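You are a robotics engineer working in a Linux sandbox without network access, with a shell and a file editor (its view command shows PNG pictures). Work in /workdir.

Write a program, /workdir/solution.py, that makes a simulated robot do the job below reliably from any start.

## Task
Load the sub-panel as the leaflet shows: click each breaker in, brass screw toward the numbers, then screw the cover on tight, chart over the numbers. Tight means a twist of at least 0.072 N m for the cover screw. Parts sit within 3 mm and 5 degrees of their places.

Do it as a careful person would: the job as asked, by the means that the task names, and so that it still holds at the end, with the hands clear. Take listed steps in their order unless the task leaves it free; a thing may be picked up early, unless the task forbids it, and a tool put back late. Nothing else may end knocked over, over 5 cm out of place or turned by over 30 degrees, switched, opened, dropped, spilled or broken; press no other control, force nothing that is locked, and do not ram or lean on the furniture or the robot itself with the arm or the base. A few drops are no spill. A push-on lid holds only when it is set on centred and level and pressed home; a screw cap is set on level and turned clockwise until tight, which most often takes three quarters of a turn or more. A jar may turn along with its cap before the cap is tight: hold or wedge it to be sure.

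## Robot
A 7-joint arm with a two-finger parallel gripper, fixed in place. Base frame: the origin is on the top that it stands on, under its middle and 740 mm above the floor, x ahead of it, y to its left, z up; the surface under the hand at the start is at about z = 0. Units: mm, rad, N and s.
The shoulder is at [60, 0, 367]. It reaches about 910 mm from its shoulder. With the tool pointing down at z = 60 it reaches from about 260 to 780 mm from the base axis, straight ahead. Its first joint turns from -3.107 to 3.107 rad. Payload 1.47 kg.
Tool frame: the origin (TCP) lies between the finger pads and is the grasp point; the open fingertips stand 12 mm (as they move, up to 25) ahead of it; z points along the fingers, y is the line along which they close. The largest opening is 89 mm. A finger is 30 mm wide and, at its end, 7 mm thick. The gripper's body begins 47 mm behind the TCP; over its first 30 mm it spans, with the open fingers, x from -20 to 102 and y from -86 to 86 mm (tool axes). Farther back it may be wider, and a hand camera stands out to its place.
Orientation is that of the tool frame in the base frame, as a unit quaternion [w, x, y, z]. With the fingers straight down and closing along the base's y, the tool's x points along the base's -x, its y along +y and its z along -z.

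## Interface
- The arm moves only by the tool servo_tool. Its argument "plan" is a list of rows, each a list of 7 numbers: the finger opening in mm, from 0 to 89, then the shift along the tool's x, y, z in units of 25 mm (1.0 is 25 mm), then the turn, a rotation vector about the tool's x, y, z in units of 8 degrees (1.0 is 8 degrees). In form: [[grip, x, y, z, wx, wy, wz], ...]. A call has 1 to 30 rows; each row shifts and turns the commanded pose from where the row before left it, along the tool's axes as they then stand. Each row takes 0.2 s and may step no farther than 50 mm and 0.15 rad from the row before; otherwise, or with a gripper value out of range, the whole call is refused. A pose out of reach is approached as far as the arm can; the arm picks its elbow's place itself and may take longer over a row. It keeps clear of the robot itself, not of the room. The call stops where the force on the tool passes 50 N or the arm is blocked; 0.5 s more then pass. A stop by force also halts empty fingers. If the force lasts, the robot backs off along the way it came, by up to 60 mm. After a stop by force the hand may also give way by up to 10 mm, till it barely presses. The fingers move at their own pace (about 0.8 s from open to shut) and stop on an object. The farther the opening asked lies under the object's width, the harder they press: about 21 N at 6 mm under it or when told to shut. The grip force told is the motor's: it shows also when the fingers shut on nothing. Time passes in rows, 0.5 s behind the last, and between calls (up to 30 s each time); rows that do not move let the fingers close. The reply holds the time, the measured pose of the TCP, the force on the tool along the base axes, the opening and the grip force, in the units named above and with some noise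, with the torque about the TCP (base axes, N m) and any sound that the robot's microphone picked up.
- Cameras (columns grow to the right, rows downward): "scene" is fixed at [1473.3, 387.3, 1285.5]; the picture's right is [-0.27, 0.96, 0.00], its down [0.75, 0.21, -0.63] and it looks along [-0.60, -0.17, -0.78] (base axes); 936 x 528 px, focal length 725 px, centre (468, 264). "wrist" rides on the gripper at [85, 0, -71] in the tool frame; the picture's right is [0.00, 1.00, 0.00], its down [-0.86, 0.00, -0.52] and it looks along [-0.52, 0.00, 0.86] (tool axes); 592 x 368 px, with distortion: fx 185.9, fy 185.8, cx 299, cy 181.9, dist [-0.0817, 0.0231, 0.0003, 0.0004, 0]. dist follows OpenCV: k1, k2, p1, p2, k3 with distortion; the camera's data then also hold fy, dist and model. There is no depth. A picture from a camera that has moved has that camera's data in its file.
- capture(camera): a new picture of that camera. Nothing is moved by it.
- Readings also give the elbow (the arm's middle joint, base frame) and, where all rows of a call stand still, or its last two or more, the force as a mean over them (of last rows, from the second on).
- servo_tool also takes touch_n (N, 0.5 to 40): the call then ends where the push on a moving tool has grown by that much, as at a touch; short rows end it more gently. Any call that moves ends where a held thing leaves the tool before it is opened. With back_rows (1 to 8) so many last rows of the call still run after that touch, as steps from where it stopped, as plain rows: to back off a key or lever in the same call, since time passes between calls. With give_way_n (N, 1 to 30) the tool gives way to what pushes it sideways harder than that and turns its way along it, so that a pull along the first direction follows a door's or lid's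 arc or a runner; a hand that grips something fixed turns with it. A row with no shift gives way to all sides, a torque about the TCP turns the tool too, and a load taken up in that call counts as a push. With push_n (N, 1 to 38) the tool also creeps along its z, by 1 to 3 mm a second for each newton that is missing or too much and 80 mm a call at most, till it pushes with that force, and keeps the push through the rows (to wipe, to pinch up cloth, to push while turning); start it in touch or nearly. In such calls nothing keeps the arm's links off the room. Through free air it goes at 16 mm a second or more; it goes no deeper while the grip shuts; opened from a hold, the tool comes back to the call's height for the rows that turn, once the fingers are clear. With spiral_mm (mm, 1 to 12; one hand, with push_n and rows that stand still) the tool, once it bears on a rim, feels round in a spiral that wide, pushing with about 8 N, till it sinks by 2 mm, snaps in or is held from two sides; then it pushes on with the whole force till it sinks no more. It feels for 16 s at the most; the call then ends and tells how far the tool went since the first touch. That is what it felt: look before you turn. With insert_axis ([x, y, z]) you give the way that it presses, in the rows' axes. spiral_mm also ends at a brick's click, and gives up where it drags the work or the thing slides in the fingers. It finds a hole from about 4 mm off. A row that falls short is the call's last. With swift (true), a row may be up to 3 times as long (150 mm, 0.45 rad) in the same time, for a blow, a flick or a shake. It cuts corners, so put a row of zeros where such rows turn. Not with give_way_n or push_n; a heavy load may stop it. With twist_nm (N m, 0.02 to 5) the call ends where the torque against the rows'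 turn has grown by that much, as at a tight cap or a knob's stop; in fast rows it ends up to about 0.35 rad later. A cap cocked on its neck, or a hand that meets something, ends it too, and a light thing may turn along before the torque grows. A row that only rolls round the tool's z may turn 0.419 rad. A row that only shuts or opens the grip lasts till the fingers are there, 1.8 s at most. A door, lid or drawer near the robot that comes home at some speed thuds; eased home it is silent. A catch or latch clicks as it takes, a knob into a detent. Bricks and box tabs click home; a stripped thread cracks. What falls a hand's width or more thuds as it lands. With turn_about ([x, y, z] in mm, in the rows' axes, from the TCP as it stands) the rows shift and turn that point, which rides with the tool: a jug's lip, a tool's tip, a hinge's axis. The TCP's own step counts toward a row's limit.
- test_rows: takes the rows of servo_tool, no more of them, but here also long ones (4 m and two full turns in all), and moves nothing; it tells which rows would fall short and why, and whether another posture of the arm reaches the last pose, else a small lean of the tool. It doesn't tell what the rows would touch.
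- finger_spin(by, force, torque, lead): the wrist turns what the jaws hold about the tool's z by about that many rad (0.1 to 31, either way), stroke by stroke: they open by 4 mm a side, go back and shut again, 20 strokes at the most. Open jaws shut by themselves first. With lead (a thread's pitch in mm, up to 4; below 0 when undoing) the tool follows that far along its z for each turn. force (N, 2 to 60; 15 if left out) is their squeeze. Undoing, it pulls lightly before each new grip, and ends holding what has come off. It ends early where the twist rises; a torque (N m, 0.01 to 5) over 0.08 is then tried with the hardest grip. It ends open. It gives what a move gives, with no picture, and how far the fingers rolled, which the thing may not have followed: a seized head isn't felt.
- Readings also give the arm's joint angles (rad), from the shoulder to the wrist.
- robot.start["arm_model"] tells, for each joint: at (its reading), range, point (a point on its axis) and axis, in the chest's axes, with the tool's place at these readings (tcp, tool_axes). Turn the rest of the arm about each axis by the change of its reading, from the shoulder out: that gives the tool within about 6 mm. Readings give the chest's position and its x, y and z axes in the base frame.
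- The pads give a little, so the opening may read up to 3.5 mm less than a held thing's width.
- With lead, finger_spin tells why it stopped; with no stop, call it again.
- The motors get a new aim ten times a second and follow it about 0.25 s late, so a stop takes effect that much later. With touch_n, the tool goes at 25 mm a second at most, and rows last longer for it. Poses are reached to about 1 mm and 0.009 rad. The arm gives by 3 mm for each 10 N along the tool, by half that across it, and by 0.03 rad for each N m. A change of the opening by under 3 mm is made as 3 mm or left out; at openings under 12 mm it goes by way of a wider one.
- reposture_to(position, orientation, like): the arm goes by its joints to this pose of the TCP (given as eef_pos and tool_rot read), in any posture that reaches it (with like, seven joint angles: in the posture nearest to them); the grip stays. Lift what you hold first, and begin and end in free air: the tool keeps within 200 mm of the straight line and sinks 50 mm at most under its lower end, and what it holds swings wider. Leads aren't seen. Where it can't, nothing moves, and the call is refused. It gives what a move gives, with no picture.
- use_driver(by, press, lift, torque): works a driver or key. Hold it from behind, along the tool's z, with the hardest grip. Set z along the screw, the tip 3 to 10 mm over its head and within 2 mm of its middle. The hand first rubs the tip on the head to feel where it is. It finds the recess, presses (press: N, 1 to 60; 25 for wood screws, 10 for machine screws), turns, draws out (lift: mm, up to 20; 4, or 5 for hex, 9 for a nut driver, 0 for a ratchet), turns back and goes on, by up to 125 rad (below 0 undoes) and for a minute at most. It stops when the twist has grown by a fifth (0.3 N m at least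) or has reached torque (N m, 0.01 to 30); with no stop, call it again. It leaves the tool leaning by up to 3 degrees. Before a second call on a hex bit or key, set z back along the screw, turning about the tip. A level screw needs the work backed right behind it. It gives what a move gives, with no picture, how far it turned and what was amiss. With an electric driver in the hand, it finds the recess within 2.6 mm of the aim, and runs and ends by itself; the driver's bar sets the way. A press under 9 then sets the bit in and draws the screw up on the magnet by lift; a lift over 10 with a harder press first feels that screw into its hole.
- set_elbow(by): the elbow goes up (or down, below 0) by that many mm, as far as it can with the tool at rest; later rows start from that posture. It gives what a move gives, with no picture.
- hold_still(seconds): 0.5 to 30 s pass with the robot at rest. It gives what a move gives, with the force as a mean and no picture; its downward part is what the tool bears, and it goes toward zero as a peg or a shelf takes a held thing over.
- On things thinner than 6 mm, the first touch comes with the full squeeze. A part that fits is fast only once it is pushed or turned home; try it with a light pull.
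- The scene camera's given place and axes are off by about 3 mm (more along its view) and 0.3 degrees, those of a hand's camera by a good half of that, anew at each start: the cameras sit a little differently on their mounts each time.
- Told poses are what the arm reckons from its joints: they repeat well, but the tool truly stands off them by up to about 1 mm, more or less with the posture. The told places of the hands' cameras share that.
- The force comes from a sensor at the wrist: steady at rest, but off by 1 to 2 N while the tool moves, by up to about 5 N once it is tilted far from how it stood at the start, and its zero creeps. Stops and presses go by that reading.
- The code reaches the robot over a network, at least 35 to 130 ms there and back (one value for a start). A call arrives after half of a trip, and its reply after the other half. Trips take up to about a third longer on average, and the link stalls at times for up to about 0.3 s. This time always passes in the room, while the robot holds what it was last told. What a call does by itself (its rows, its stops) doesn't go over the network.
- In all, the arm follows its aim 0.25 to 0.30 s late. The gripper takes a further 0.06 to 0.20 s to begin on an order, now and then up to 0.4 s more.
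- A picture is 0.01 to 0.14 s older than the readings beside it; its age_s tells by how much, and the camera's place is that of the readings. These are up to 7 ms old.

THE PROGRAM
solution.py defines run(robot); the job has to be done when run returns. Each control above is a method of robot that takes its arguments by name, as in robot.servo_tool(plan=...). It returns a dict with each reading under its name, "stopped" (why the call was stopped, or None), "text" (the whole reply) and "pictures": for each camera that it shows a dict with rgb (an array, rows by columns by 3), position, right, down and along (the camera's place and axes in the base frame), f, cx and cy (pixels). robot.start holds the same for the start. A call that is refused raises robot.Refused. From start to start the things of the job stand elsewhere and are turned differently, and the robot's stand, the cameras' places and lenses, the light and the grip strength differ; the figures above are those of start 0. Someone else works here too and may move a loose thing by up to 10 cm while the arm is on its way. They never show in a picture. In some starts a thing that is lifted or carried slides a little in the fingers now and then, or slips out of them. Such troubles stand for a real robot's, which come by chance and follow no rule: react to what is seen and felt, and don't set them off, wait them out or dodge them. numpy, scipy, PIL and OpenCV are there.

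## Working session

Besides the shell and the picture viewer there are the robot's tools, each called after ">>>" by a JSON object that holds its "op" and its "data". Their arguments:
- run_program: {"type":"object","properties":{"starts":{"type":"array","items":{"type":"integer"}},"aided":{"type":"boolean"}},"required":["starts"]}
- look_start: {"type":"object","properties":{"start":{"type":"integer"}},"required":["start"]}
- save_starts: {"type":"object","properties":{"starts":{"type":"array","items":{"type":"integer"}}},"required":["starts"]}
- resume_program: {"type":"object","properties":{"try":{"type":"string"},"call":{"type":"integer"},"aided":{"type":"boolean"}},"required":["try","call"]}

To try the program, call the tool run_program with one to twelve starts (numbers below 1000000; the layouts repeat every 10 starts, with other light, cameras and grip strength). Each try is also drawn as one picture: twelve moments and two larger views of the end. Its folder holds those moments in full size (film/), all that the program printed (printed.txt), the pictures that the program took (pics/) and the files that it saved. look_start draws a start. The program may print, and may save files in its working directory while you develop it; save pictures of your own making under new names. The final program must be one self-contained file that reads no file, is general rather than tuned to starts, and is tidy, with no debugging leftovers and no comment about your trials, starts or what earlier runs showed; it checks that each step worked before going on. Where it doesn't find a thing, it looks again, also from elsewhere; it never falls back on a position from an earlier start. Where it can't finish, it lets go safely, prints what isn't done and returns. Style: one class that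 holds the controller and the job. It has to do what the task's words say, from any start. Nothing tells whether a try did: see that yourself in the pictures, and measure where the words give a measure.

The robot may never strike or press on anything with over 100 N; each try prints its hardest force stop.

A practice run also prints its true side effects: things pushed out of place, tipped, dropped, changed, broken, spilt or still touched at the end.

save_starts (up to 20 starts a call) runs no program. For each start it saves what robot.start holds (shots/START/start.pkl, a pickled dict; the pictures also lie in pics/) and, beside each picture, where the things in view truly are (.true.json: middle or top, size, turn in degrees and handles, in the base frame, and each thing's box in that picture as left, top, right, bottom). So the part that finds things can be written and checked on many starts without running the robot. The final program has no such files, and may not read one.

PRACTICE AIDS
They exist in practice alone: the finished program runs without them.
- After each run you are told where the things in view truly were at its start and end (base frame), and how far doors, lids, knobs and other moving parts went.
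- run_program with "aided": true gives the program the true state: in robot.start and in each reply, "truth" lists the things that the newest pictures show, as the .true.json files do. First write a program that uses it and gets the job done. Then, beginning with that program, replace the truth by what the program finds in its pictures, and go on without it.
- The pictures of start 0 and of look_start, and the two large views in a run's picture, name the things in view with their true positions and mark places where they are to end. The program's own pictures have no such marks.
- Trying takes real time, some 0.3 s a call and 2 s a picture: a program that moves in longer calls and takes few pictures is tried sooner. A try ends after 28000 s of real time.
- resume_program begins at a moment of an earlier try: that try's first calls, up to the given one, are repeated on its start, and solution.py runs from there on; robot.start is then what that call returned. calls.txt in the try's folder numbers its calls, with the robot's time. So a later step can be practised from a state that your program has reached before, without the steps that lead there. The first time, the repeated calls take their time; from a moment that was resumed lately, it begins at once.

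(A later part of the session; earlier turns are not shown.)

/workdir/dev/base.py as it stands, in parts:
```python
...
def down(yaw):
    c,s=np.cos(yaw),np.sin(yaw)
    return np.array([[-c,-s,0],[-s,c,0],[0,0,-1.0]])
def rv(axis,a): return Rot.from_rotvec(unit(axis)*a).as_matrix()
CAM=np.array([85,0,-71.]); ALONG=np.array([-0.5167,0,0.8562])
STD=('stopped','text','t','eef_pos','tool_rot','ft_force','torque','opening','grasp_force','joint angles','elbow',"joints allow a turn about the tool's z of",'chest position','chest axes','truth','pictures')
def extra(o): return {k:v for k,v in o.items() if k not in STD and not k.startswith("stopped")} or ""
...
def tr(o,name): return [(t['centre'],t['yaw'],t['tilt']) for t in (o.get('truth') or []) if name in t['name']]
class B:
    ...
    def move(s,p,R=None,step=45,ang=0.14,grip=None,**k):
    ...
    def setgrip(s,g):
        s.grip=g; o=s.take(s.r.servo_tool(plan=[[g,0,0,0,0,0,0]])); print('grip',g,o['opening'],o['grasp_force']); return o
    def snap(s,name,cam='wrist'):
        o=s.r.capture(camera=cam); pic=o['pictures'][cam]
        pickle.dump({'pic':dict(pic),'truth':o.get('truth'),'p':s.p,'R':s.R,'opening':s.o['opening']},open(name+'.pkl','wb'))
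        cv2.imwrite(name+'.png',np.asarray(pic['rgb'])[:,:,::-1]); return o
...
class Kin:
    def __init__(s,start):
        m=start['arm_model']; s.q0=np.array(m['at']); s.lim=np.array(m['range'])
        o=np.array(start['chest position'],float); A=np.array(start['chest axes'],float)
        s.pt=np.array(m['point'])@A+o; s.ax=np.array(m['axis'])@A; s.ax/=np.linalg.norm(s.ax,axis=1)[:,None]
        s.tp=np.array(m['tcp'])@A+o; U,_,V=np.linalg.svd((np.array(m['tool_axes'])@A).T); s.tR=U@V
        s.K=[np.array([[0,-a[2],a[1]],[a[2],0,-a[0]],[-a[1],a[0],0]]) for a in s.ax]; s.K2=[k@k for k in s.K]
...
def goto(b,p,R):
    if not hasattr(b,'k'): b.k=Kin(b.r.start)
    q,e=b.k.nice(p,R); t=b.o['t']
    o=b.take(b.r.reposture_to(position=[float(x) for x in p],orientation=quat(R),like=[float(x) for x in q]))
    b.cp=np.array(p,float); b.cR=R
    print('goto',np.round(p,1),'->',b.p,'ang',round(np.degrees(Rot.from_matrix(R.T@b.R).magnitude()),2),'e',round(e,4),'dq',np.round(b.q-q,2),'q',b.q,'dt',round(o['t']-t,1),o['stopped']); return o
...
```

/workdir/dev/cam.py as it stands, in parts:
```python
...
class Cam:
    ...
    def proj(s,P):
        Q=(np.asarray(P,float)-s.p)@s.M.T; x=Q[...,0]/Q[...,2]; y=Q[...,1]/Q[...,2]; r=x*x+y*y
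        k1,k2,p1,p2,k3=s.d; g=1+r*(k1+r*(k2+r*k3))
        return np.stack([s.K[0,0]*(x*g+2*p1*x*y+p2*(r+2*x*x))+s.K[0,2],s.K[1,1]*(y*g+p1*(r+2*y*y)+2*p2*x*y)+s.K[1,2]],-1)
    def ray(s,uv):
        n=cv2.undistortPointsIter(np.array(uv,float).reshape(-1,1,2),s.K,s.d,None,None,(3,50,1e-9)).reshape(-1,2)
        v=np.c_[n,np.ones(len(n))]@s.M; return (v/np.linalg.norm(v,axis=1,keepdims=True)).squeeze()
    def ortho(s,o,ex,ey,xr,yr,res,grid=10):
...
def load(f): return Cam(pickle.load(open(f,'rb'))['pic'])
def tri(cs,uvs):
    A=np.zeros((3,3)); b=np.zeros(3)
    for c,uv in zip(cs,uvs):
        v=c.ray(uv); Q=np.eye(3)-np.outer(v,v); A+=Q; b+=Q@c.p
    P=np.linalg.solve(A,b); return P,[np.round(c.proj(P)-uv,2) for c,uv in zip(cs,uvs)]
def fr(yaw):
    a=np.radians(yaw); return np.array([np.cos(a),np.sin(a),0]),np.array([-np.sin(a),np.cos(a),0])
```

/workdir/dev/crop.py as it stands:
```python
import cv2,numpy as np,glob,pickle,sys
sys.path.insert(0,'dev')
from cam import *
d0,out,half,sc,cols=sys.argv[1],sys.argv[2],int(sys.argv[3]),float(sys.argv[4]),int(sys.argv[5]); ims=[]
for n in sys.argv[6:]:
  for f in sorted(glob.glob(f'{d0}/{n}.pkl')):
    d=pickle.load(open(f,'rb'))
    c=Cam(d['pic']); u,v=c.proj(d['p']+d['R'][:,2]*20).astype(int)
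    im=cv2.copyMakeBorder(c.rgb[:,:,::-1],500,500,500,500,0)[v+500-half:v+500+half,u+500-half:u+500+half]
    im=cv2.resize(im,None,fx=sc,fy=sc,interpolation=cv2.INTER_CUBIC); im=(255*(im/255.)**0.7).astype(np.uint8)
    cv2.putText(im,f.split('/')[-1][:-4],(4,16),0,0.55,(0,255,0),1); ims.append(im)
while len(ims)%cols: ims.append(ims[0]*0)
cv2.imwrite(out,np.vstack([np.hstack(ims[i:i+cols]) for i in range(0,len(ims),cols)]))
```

```bash
cd /workdir; sed -n 8,26p runs/008_start0/printed.txt | cut -c1-230; python3 dev/crop.py runs/008_start0 v/a.png 60 3 4 s0 s1 s2 s3 s4 s5 s7 s8
```

```text
still F [0.0, -0.1, -1.0] T [0.02, -0.01, 0.0] 41.9 21.6 {'mean force': [-0.02, -0.09, -0.87]}
STOP stopped in row 18: the force on the tool changed by as much as was asked; the commanded pose now lies on the row's line, as far along as the tool got
move [580.5  64.2  80. ] -> [580.8  64.2  90.7] ang 0.27 F [-0.1, 0.1, 0.7] T [0.02, 0.08, 0.0] o 41.9 20.7 
still F [-0.2, 0.2, 0.4] T [-0.01, 0.05, 0.01] 41.9 21.6 {'mean force': [-0.18, 0.05, 0.54]}
move [580.8  64.2  90.7] -> [580.9  64.2  90.7] ang 0.0 F [-0.6, -0.1, 2.5] T [0.01, 0.1, -0.01] o 41.9 20.5 
move [580.9  64.2  90.7] -> [581.1  64.3  90.6] ang 0.16 F [-2.3, -0.2, 6.6] T [-0.03, 0.18, -0.01] o 41.9 20.5 
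move [581.1  64.3  90.6] -> [581.5  64.5  90.4] ang 0.23 F [-4.8, -0.8, 12.7] T [-0.06, 0.41, 0.01] o 41.9 20.3 
move [581.5  64.5  90.4] -> [581.8  64.6  90.2] ang 0.16 F [-4.9, -0.6, 15.9] T [-0.04, 0.47, 0.02] o 41.9 20.8 
move [581.8  64.6  90.2] -> [581.4  64.9  89.2] ang 0.19 F [-9.9, -1.0, 21.4] T [0.0, 0.34, 0.0] o 41.9 21.6 {'heard': 'snap'}
move [581.4  64.9  89.2] -> [581.5  65.2  87. ] ang 0.16 F [-9.9, -1.0, 22.9] T [0.03, 0.33, -0.03] o 41.9 20.7 
move [581.5  65.2  95. ] -> [581.1  64.7  87. ] ang 0.16 F [-4.1, -0.6, 7.4] T [0.0, 0.04, 0.03] o 41.9 20.6 
still F [-4.0, -0.8, 7.3] T [0.03, 0.05, 0.04] 41.9 21.4 {'mean force': [-4.0, -0.62, 7.39]}
move [581.1  64.7  89. ] -> [581.   64.7  87. ] ang 0.0 F [-1.8, -0.2, 3.1] T [-0.01, 0.02, 0.03] o 41.9 20.9 
still F [-1.6, -0.4, 3.2] T [0.02, 0.02, 0.03] 41.9 20.4 {'mean force': [-1.77, -0.3, 3.19]}
grip 58 58.2 0.1
move [581.1  64.7 139. ] -> [580.3  64.  134.9] ang 0.11 F [0.0, 0.0, 0.4] T [0.0, -0.01, -0.01] o 58.2 0.1 
[([460.0, 206.0, 12.0], 157.0, 90), ([357.0, -209.0, 12.0], -41.0, 90), ([268.0, 62.0, 12.0], 53.0, 90), ([578.0, 62.0, 53.0], 45.0, 0)]
goto [ 434.4 -339.2  120. ] -> [ 433.7 -339.4  120.2] ang 0.33 e 0.0 dq [ 0.02  0.   -0.02  0.    0.02  0.   -0.02] q [-0.716  0.449 -0.023  2.103  0.023  0.593  0.557] dt 2.1 None
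move [ 434.4 -339.2   60. ] -> [ 435.2 -339.6   59.7] ang 0.17 F [0.0, -0.1, 0.6] T [0.02, 0.0, -0.01] o 24.3 0.0 
```

View /workdir/v/a.png

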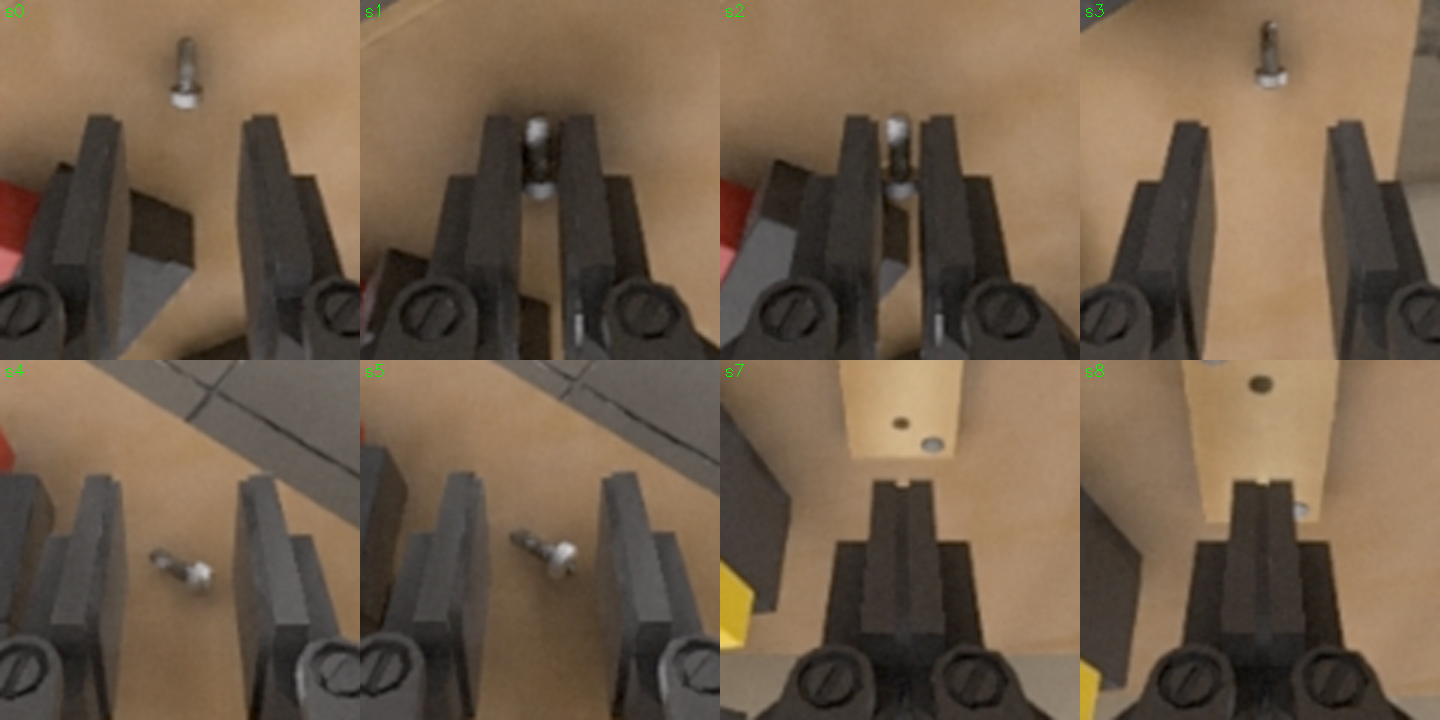

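```bash
cd /workdir; sed -n 30,40p runs/008_start0/calls.txt; python3 - <<'EOF'
import sys; sys.path.insert(0,'dev')
from cam import *
d='runs/008_start0/'
ims=[load(d+n+'.pkl').ortho([437,-338,3.5],*fr(0),(-20,20),(-20,20),0.1,5) for n in ('s3','s4','s5')]
ims+=[load(d+n+'.pkl').ortho([240,-107,14],*fr(0),(-20,20),(-20,20),0.1,5) for n in ('s7',)]
cv2.imwrite('v/a.png',np.hstack(ims))
cs=[load(d+'s7.pkl'),load(d+'s11.pkl'),load('runs/004_start0/brk2.pkl'),load('runs/004_start0/blk0.pkl')]
for h in ([240,-106.7,14],[268.6,-78.8,14]):
  uv=[]
  for c in cs:
    u=c.proj(h); g=c.rgb[...,0].astype(float); x,y=np.round(u).astype(int); w=g[y-7:y+8,x-7:x+8]; w=np.clip(np.median(w)*0.8-w,0,None)
    yy,xx=np.mgrid[y-7:y+8,x-7:x+8]; uv.append([(w*xx).sum()/w.sum(),(w*yy).sum()/w.sum()])
  print(tri(cs,np.array(uv)))
EOF
```

```text
30 42.6 s capture
31 43.5 s servo_tool
32 43.6 s capture
33 47.2 s servo_tool
34 49.2 s servo_tool
35 50.4 s servo_tool
36 51.1 s servo_tool
37 51.2 s capture
38 54.9 s reposture_to
39 55.9 s servo_tool
40 55.9 s capture
(array([ 239.79476696, -106.69372056,   10.74949888]), [array([-0.21,  0.94]), array([-0.52, -0.84]), array([-0.05,  0.31]), array([0.09, 0.35])])
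(array([267.99181219, -77.71552712,   6.880743  ]), [array([-0.48,  0.22]), array([-0.75,  0.87]), array([0.83, 1.07]), array([-0.12, -0.09])])
```

View /workdir/v/a.png

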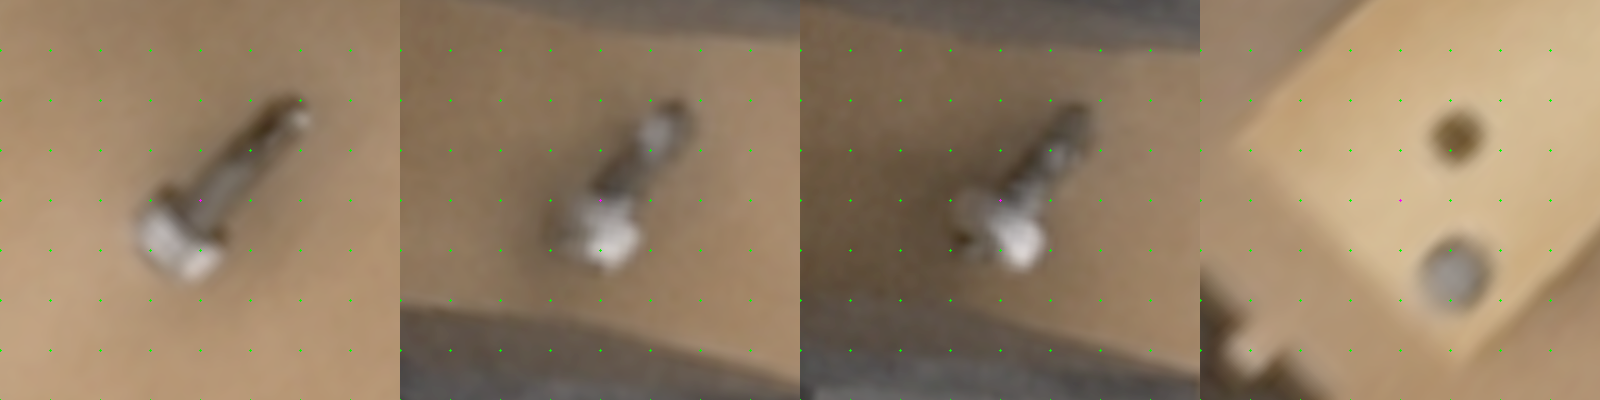

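```bash
cd /workdir; cat dev/base.py > solution.py; cat >> solution.py <<'EOF'
def run(robot):
    b=B(robot); r=np.radians; b.k=Kin(pickle.loads(%r))
    goto(b,[255,-92,120],down(r(225))); b.snap('b0'); b.move([255,-92,70]); b.snap('b1'); b.move([255,-92,45]); b.snap('b2'); b.move([255,-92,20],step=1,touch_n=2); print('block top',b.p[2]-25.2); b.move([255,-92,100])
    top=b.p[2]
    goto(b,[255,-92,120],down(r(135))); b.move([255,-92,60]); b.snap('b3'); b.move([255,-92,120]); goto(b,[255,-92,120],down(r(-45))); b.move([255,-92,60]); b.snap('b4'); b.move([255,-92,150])
    u,v=fr(230); h=np.array([435.2,-341.8,0])
    a=r(62); zt=-(u*np.sin(a)+Z*np.cos(a)); xt=-u*np.cos(a)+Z*np.sin(a); R=np.c_[xt,np.cross(zt,xt),zt]
    p=h+Z*0.7+u*2.5-zt*25.2+xt*15
    goto(b,p+Z*100,R); b.move(p+Z*25); b.snap('s4'); b.move(p-Z*4,step=1,touch_n=2); print('dz',b.p-p); b.move(b.p+Z*0.5); pg=b.p.copy(); b.snap('s5'); b.setgrip(0); b.snap('s5b'); b.move(p+Z*100); b.snap('s6')
    ax=-(u*np.cos(r(10))+Z*np.sin(r(10))); tp=h+Z*4.4+ax*16
    tl=R.T@(tp-pg); al=R.T@ax; print('in hand',tl,al)
    hole=np.array([240.,-106.7,10]); 
    R2=down(r(225))@rv([0,1,0],np.arctan2(-al[0],al[2])); print(R2@al)
    goto(b,hole+Z*150-R2@tl,R2); b.move(hole+Z*30-R2@tl); b.snap('s7'); b.move(hole+Z*6-R2@tl,step=8); b.snap('s8')
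    b.move(hole-Z*10-R2@tl,step=1,touch_n=1.5); print('tip',b.p+b.R@tl); b.snap('s9')
    o=b.move(b.cp,push_n=4,spiral_mm=3,insert_axis=[float(x) for x in al]); print('tip',b.p+b.R@tl); b.snap('s10')
    b.setgrip(24); b.move(b.cp+Z*50); print(tr(b.snap('s11'),'screw'))
EOF
python3 - <<'EOF'
import pickle
d=pickle.load(open('/workdir/shots/0/start.pkl','rb')); m={k:d[k] for k in ('arm_model','chest position','chest axes')}
s=open('/workdir/solution.py').read().replace("pickle.loads(%r)",repr(m)); open('/workdir/solution.py','w').write(s)
open('/workdir/dev/base.py','a').write('MODEL='+repr(m)+'\n')
EOF
```

```text
(no output)
```

>>> {"op": "resume_program", "data": {"try": "008_start0", "call": 36, "aided": true}}

```text
start 0: the program ran to its end; ended at 113 s after 38 calls; force stops 0; side effects: none; picture: runs/009_start0/film.png
truly, at the start (base frame, mm): grey sub-panel middle [605.0, 89.0, 33.0], turned 45.0 degrees; sub-panel cover middle [741.0, 437.0, 29.0], turned 119.0 degrees; twenty amp breaker middle [294.0, -316.0, 12.0], turned -46.0 degrees; ground fault breaker middle [362.0, -12.0, 12.0], turned 56.0 degrees; ground fault breaker middle [339.0, 141.0, 12.0], turned 40.0 degrees; fifteen amp breaker middle [460.0, 206.0, 12.0], turned 157.0 degrees; twenty amp breaker middle [530.0, -163.0, 12.0], turned 58.0 degrees; fifteen amp breaker middle [357.0, -209.0, 12.0], turned -41.0 degrees; ground fault breaker middle [185.0, -74.0, 37.0], turned -30.0 degrees; fifteen amp breaker middle [268.0, 62.0, 12.0], turned 53.0 degrees; twenty amp breaker middle [463.0, -264.0, 12.0], turned 166.0 degrees; fifteen amp breaker middle [343.0, -111.0, 37.0], turned 43.0 degrees; cover screw middle [436.0, -345.0, 4.0], turned -75.0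 degrees; cover screw middle [408.0, 82.0, 4.0], turned 0.0 degrees
truly, at the end (base frame, mm): grey sub-panel middle [605.0, 89.0, 33.0], turned 45.0 degrees; sub-panel cover middle [741.0, 437.0, 29.0], turned 119.0 degrees; twenty amp breaker middle [294.0, -316.0, 12.0], turned -46.0 degrees; ground fault breaker middle [362.0, -12.0, 12.0], turned 56.0 degrees; ground fault breaker middle [339.0, 141.0, 12.0], turned 40.0 degrees; fifteen amp breaker middle [460.0, 206.0, 12.0], turned 157.0 degrees; twenty amp breaker middle [530.0, -163.0, 12.0], turned 58.0 degrees; fifteen amp breaker middle [357.0, -209.0, 12.0], turned -41.0 degrees; ground fault breaker middle [185.0, -74.0, 37.0], turned -30.0 degrees; fifteen amp breaker middle [268.0, 62.0, 12.0], turned 53.0 degrees; twenty amp breaker middle [463.0, -264.0, 12.0], turned 166.0 degrees; fifteen amp breaker middle [578.0, 62.0, 53.0], turned 45.0 degrees; cover screw middle [444.0, -334.0, 3.0], turned -9.0 degrees; leaflet middle [277.0, 314.0, 133.0], turned 43.0 degrees
 -0.1] T [-0.01, -0.01, 0.0] o 24.0 0.1 
move [255 -92 120] -> [254.5 -91.5 119.6] ang 0.16 F [-0.5, 0.1, -0.2] T [0.0, -0.05, 0.0] o 24.0 0.0 
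goto [255 -92 120] -> [254.6 -91.6 119.8] ang 0.13 e 0.0241 dq [ 0.03 -0.   -0.04  0.01 -0.04 -0.    0.03] q [-0.414 -0.36  -0.044  3.14  -0.044  0.361 -2.768] dt 4.3 None
move [255 -92  60] -> [255.1 -92.2  60.2] ang 0.29 F [-0.1, -0.3, 0.2] T [0.05, -0.04, 0.0] o 24.0 0.0 
move [255 -92 150] -> [254.5 -91.7 150.2] ang 0.21 F [-0.5, 0.0, -0.1] T [0.0, -0.08, -0.01] o 24.0 0.0 
goto [ 423.8 -355.4  125.8] -> [ 424.3 -356.3  125.9] ang 0.35 e 0.0003 dq [-0.02  0.01  0.03 -0.01 -0.02 -0.    0.01] q [-1.173  0.836  0.028  1.663  0.913  1.421 -2.557] dt 2.4 None
move [ 423.8 -355.4   50.8] -> [ 423.5 -355.5   50.7] ang 0.19 F [-0.8, -0.4, 1.6] T [-0.12, 0.09, -0.05] o 24.0 0.1 
STOP stopped in row 28: the force on the tool changed by as much as was asked; the commanded pose now lies on the row's line, as far along as the tool got
move [ 423.8 -355.4   21.8] -> [ 424.1 -355.4   25.1] ang 0.11 F [-0.8, 0.2, 2.0] T [-0.12, 0.1, -0.08] o 24.0 0.4 
dz [ 0.28261534 -0.03472727 -0.67489728]
move [ 424.1 -355.4   25.6] -> [ 424.1 -355.4   25.1] ang 0.15 F [-0.8, -0.2, 1.8] T [-0.13, 0.1, -0.06] o 24.0 0.5 
grip 0 0.0 15.6
move [ 423.8 -355.4  125.8] -> [ 424.1 -354.9  126.2] ang 0.24 F [-0.6, 0.0, 1.4] T [-0.15, 0.09, -0.09] o 0.0 16.2 
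in hand [-5.09203996 -0.23881817 40.43347441] [3.09016994e-01 1.58281279e-17 9.51056516e-01]
[-7.93275022e-18 -3.84052350e-17 -1.00000000e+00]
goto [252.4 -94.6 196.9] -> [252.3 -95.2 197.1] ang 0.14 e 0.0 dq [-0.01 -0.    0.    0.    0.   -0.   -0.  ] q [-0.227 -0.586  0.005  2.958 -0.319  0.963 -0.796] dt 2.8 None
move [252.4 -94.6  76.9] -> [252.6 -94.5  77.5] ang 0.38 F [0.5, 0.2, 0.3] T [-0.03, 0.04, -0.01] o 0.0 15.8 
move [252.4 -94.6  52.9] -> [252.7 -94.3  53. ] ang 0.28 F [0.4, 0.3, -0.1] T [-0.06, 0.04, -0.02] o 0.0 15.9 
move [252.4 -94.6  36.9] -> [252.6 -94.5  36.3] ang 0.28 F [-0.1, 0.3, -0.1] T [-0.05, -0.02, 0.01] o 0.0 16.3 
tip [ 240.25838292 -106.70954964   -0.57089832]
move [252.4 -94.6  36.9] -> [256.2 -92.5  35.8] ang 1.16 F [-0.1, -0.4, 1.0] T [-0.01, -0.03, 0.01] o 0.0 15.8 {'mean force': [-0.3, -0.44, 4.08], 'the tool went since the first touch': [3.8, 1.7, 0.1]}
tip [ 243.89789903 -104.78225916   -1.0599536 ]
grip 24 23.7 0.0
move [256.2 -92.5  85.8] -> [255.7 -93.2  85.2] ang 1.03 F [-0.7, 0.0, 0.2] T [0.01, -0.1, 0.01] o 24.0 0.1 
[([444.0, -334.0, 3.0], -9.0, 80)]
```

```bash
cd /workdir; grep "block top" runs/009_start0/printed.txt; python3 dev/crop.py runs/009_start0 v/a.png 60 3 4 b1 b2 b3 b4 s4 s5 s5b s6
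```

```text
block top 8.000000000000004
```

View /workdir/v/a.png

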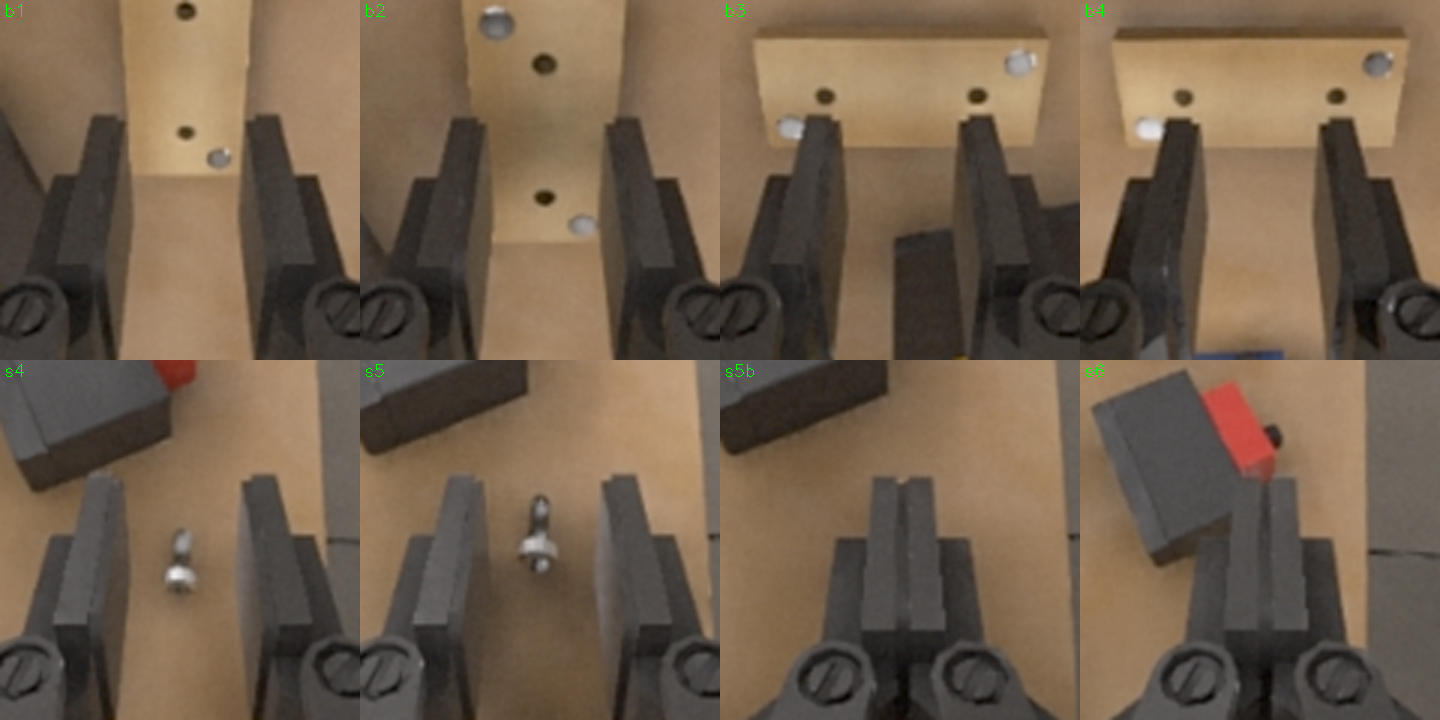

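```bash
cd /workdir; python3 - <<'EOF'
import sys; sys.path.insert(0,'dev')
from cam import *
d='runs/009_start0/'
cs=[load(d+n+'.pkl') for n in ('b1','b2','b3','b4')]
for uv in ([(185,132),(545,198),(977,96),(1184,97)],[(185,11),(544,64),(825,96),(1336,96)]):
    U=[]
    for i,(n,(x,y)) in enumerate(zip(('b1','b2','b3','b4'),uv)):
        D=pickle.load(open(d+n+'.pkl','rb')); u,v=cs[i].proj(D['p']+D['R'][:,2]*20).astype(int)
        U.append([u-60+(x-360*i-1)/3,v-60+(y-1)/3])
    print(tri(cs,np.array(U)))
    for c,u in zip(cs,U):
        r=c.ray(u); print(np.round(c.p+r*(8-c.p[2])/r[2],2))
EOF
cat dev/base.py > solution.py; cat >> solution.py <<'EOF'
def run(robot):
    b=B(robot); r=np.radians; b.k=Kin(MODEL)
    u,v=fr(230); h=np.array([435.2,-341.8,0])
    a=r(62); zt=-(u*np.sin(a)+Z*np.cos(a)); xt=-u*np.cos(a)+Z*np.sin(a); R=np.c_[xt,np.cross(zt,xt),zt]
    p=h+Z*0.7-u*2.5-zt*25.2+xt*15
    b.move(b.cp+Z*80)
    goto(b,p+Z*100,R); b.move(p+Z*25); b.snap('s4'); b.move(p-Z*4,step=1,touch_n=2); print('dz',b.p-p); b.move(b.p+Z*0.5); pg=b.p.copy(); b.snap('s5'); b.setgrip(0); b.snap('s5b'); b.move(p+Z*100); b.snap('s6')
    ax=-(u*np.cos(r(10))+Z*np.sin(r(10))); tp=h+Z*4.4+ax*16
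    tl=R.T@(tp-pg); al=R.T@ax; print('in hand',tl,al)
    hole=np.array([240.,-106.2,8]); 
    R2=down(r(225))@rv([0,1,0],np.arctan2(-al[0],al[2])); print(R2@al)
    goto(b,hole+Z*150-R2@tl,R2); b.move(hole+Z*30-R2@tl); b.snap('s7'); b.move(hole+Z*4-R2@tl,step=8); b.snap('s8')
    b.move(hole-Z*10-R2@tl,step=1,touch_n=1.5); print('tip',b.p+b.R@tl); b.snap('s9')
    if (b.p+b.R@tl)[2]>5:
        o=b.move(b.cp,push_n=4,spiral_mm=3,insert_axis=[float(x) for x in al]); print('tip',b.p+b.R@tl); b.snap('s10')
    b.setgrip(24); b.move(b.cp+Z*50); print(tr(b.snap('s11'),'screw'))
    R=down(r(225)); b.move(hole+Z*55,R); b.snap('s12'); b.move(hole+Z*(25.2+2),step=5); b.snap('s13'); b.setgrip(0); b.move(hole+Z*80); b.snap('s14')
    ex,ey=fr(45); L=np.array([604.8,88.5,66])+ey*93.5
    b.move(hole+Z*160); goto(b,L+Z*90,R); b.move(L+Z*50); b.snap('s15')
    b.move(L+Z*25,step=1,touch_n=1.5); b.snap('s16'); b.move(b.cp,push_n=4,spiral_mm=3); b.snap('s17')
EOF
```

```text
(array([ 240.23857826, -106.64073971,    7.04594509]), [array([0.25, 0.39]), array([-0.03, -0.79]), array([0.55, 0.41]), array([0.34, 0.02])])
[ 240.93 -105.63    8.  ]
[ 240.31 -106.61    8.  ]
[ 241.43 -106.93    8.  ]
[ 239.69 -106.25    8.  ]
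(array([269.16888025, -77.66143947,   6.76653514]), [array([0.15, 0.09]), array([ 0.13, -0.51]), array([0.61, 0.31]), array([0.32, 0.07])])
[269.56 -77.1    8.  ]
[269.35 -77.37   8.  ]
[270.17 -78.28   8.  ]
[268.21 -77.35   8.  ]
```

>>> {"op": "resume_program", "data": {"try": "008_start0", "call": 36, "aided": true}}

```text
start 0: the program crashed; ended at 83 s after 30 calls; force stops 0; side effects: subpanel screw0 is still touched; picture: runs/010_start0/film.png
truly, at the start (base frame, mm): grey sub-panel middle [605.0, 89.0, 33.0], turned 45.0 degrees; sub-panel cover middle [741.0, 437.0, 29.0], turned 119.0 degrees; twenty amp breaker middle [294.0, -316.0, 12.0], turned -46.0 degrees; ground fault breaker middle [362.0, -12.0, 12.0], turned 56.0 degrees; ground fault breaker middle [339.0, 141.0, 12.0], turned 40.0 degrees; fifteen amp breaker middle [460.0, 206.0, 12.0], turned 157.0 degrees; twenty amp breaker middle [530.0, -163.0, 12.0], turned 58.0 degrees; fifteen amp breaker middle [357.0, -209.0, 12.0], turned -41.0 degrees; ground fault breaker middle [185.0, -74.0, 37.0], turned -30.0 degrees; fifteen amp breaker middle [268.0, 62.0, 12.0], turned 53.0 degrees; twenty amp breaker middle [463.0, -264.0, 12.0], turned 166.0 degrees; fifteen amp breaker middle [343.0, -111.0, 37.0], turned 43.0 degrees; cover screw middle [436.0, -345.0, 4.0], turned -75.0 degrees; cover screw middle [408.0, 82.0, 4.0], turned 0.0 degrees
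truly, at the end (base frame, mm): grey sub-panel middle [605.0, 89.0, 33.0], turned 45.0 degrees; sub-panel cover middle [741.0, 437.0, 29.0], turned 119.0 degrees; twenty amp breaker middle [294.0, -316.0, 12.0], turned -46.0 degrees; ground fault breaker middle [362.0, -12.0, 12.0], turned 56.0 degrees; ground fault breaker middle [339.0, 141.0, 12.0], turned 40.0 degrees; fifteen amp breaker middle [460.0, 206.0, 12.0], turned 157.0 degrees; twenty amp breaker middle [530.0, -163.0, 12.0], turned 58.0 degrees; fifteen amp breaker middle [357.0, -209.0, 12.0], turned -41.0 degrees; ground fault breaker middle [185.0, -74.0, 37.0], turned -30.0 degrees; fifteen amp breaker middle [268.0, 62.0, 12.0], turned 53.0 degrees; twenty amp breaker middle [463.0, -264.0, 12.0], turned 166.0 degrees; fifteen amp breaker middle [578.0, 62.0, 53.0], turned 45.0 degrees; cover screw middle [240.0, -106.0, 141.0], turned 29.0 degrees; leaflet middle [277.0, 314.0, 133.0], turned 43.0 degrees
.5  125.8] -> [ 426.  -350.7  124.6] ang 0.26 F [-1.0, 0.0, 0.9] T [-0.08, 0.01, -0.11] o 9.0 20.2 
in hand [-7.67507581 -0.34882329 35.78849597] [3.09016994e-01 1.58281279e-17 9.51056516e-01]
[-7.93275022e-18 -3.84052350e-17 -1.00000000e+00]
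goto [253.2 -93.5 189.7] -> [253.7 -93.1 190.1] ang 0.21 e 0.0 dq [-0.    0.    0.01 -0.    0.    0.   -0.  ] q [-0.22  -0.55   0.007  2.958 -0.326  0.935 -0.778] dt 3.5 None
move [253.2 -93.5  69.7] -> [253.5 -92.9  69.4] ang 0.17 F [-0.3, 0.2, -0.1] T [-0.03, -0.05, 0.02] o 9.0 21.1 
move [253.2 -93.5  43.7] -> [253.4 -93.3  43.4] ang 0.07 F [0.1, 0.5, 0.3] T [-0.07, 0.01, 0.01] o 9.0 20.4 
STOP stopped in row 10: the force on the tool changed by as much as was asked; the commanded pose now lies on the row's line, as far along as the tool got
move [253.2 -93.5  29.7] -> [253.3 -93.4  36.4] ang 0.17 F [-0.2, 0.2, 0.6] T [-0.03, 0.0, 0.01] o 9.0 21.0 
tip [ 240.0400467  -106.11459682    4.73996879]
grip 24 24.0 0.0
move [253.3 -93.4  86.4] -> [252.5 -93.   86.3] ang 0.0 F [-0.3, 0.5, -0.1] T [-0.07, -0.02, 0.02] o 24.0 0.0 
[([241.0, -105.0, 9.0], 29.0, 0)]
move [ 240.  -106.2   63. ] -> [ 239.6 -106.4   62.8] ang 0.31 F [-0.3, -0.1, 0.2] T [0.02, -0.05, -0.01] o 24.0 0.1 
move [ 240.  -106.2   35.2] -> [ 239.6 -106.5   35.9] ang 0.16 F [-0.2, -0.1, 0.3] T [0.01, -0.04, 0.0] o 24.0 0.1 
grip 0 9.0 21.1
move [ 240.  -106.2   88. ] -> [ 239.7 -105.8   88. ] ang 0.26 F [-0.2, -0.1, 0.1] T [0.02, -0.03, -0.02] o 9.0 21.1 
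move [ 240.  -106.2  168. ] -> [ 239.2 -106.1  168. ] ang 0.18 F [-0.1, -0.5, 0.1] T [0.07, -0.01, -0.01] o 9.0 20.7 
Traceback (most recent call last):
  File "solution.py", line 113, in run
    b.move(hole+Z*160); goto(b,L+Z*90,R); b.move(L+Z*50); b.snap('s15')
                        ~~~~^^^^^^^^^^^^
  File "solution.py", line 88, in goto
    o=b.take(b.r.reposture_to(position=[float(x) for x in p],orientation=quat(R),like=[float(x) for x in q]))
             ~~~~~~~~~~~~~~~~^^^^^^^^^^^^^^^^^^^^^^^^^^^^^^^^^^^^^^^^^^^^^^^^^^^^^^^^^^^^^^^^^^^^^^^^^^^^^^^
Refused: it found no way there; nothing moved
```

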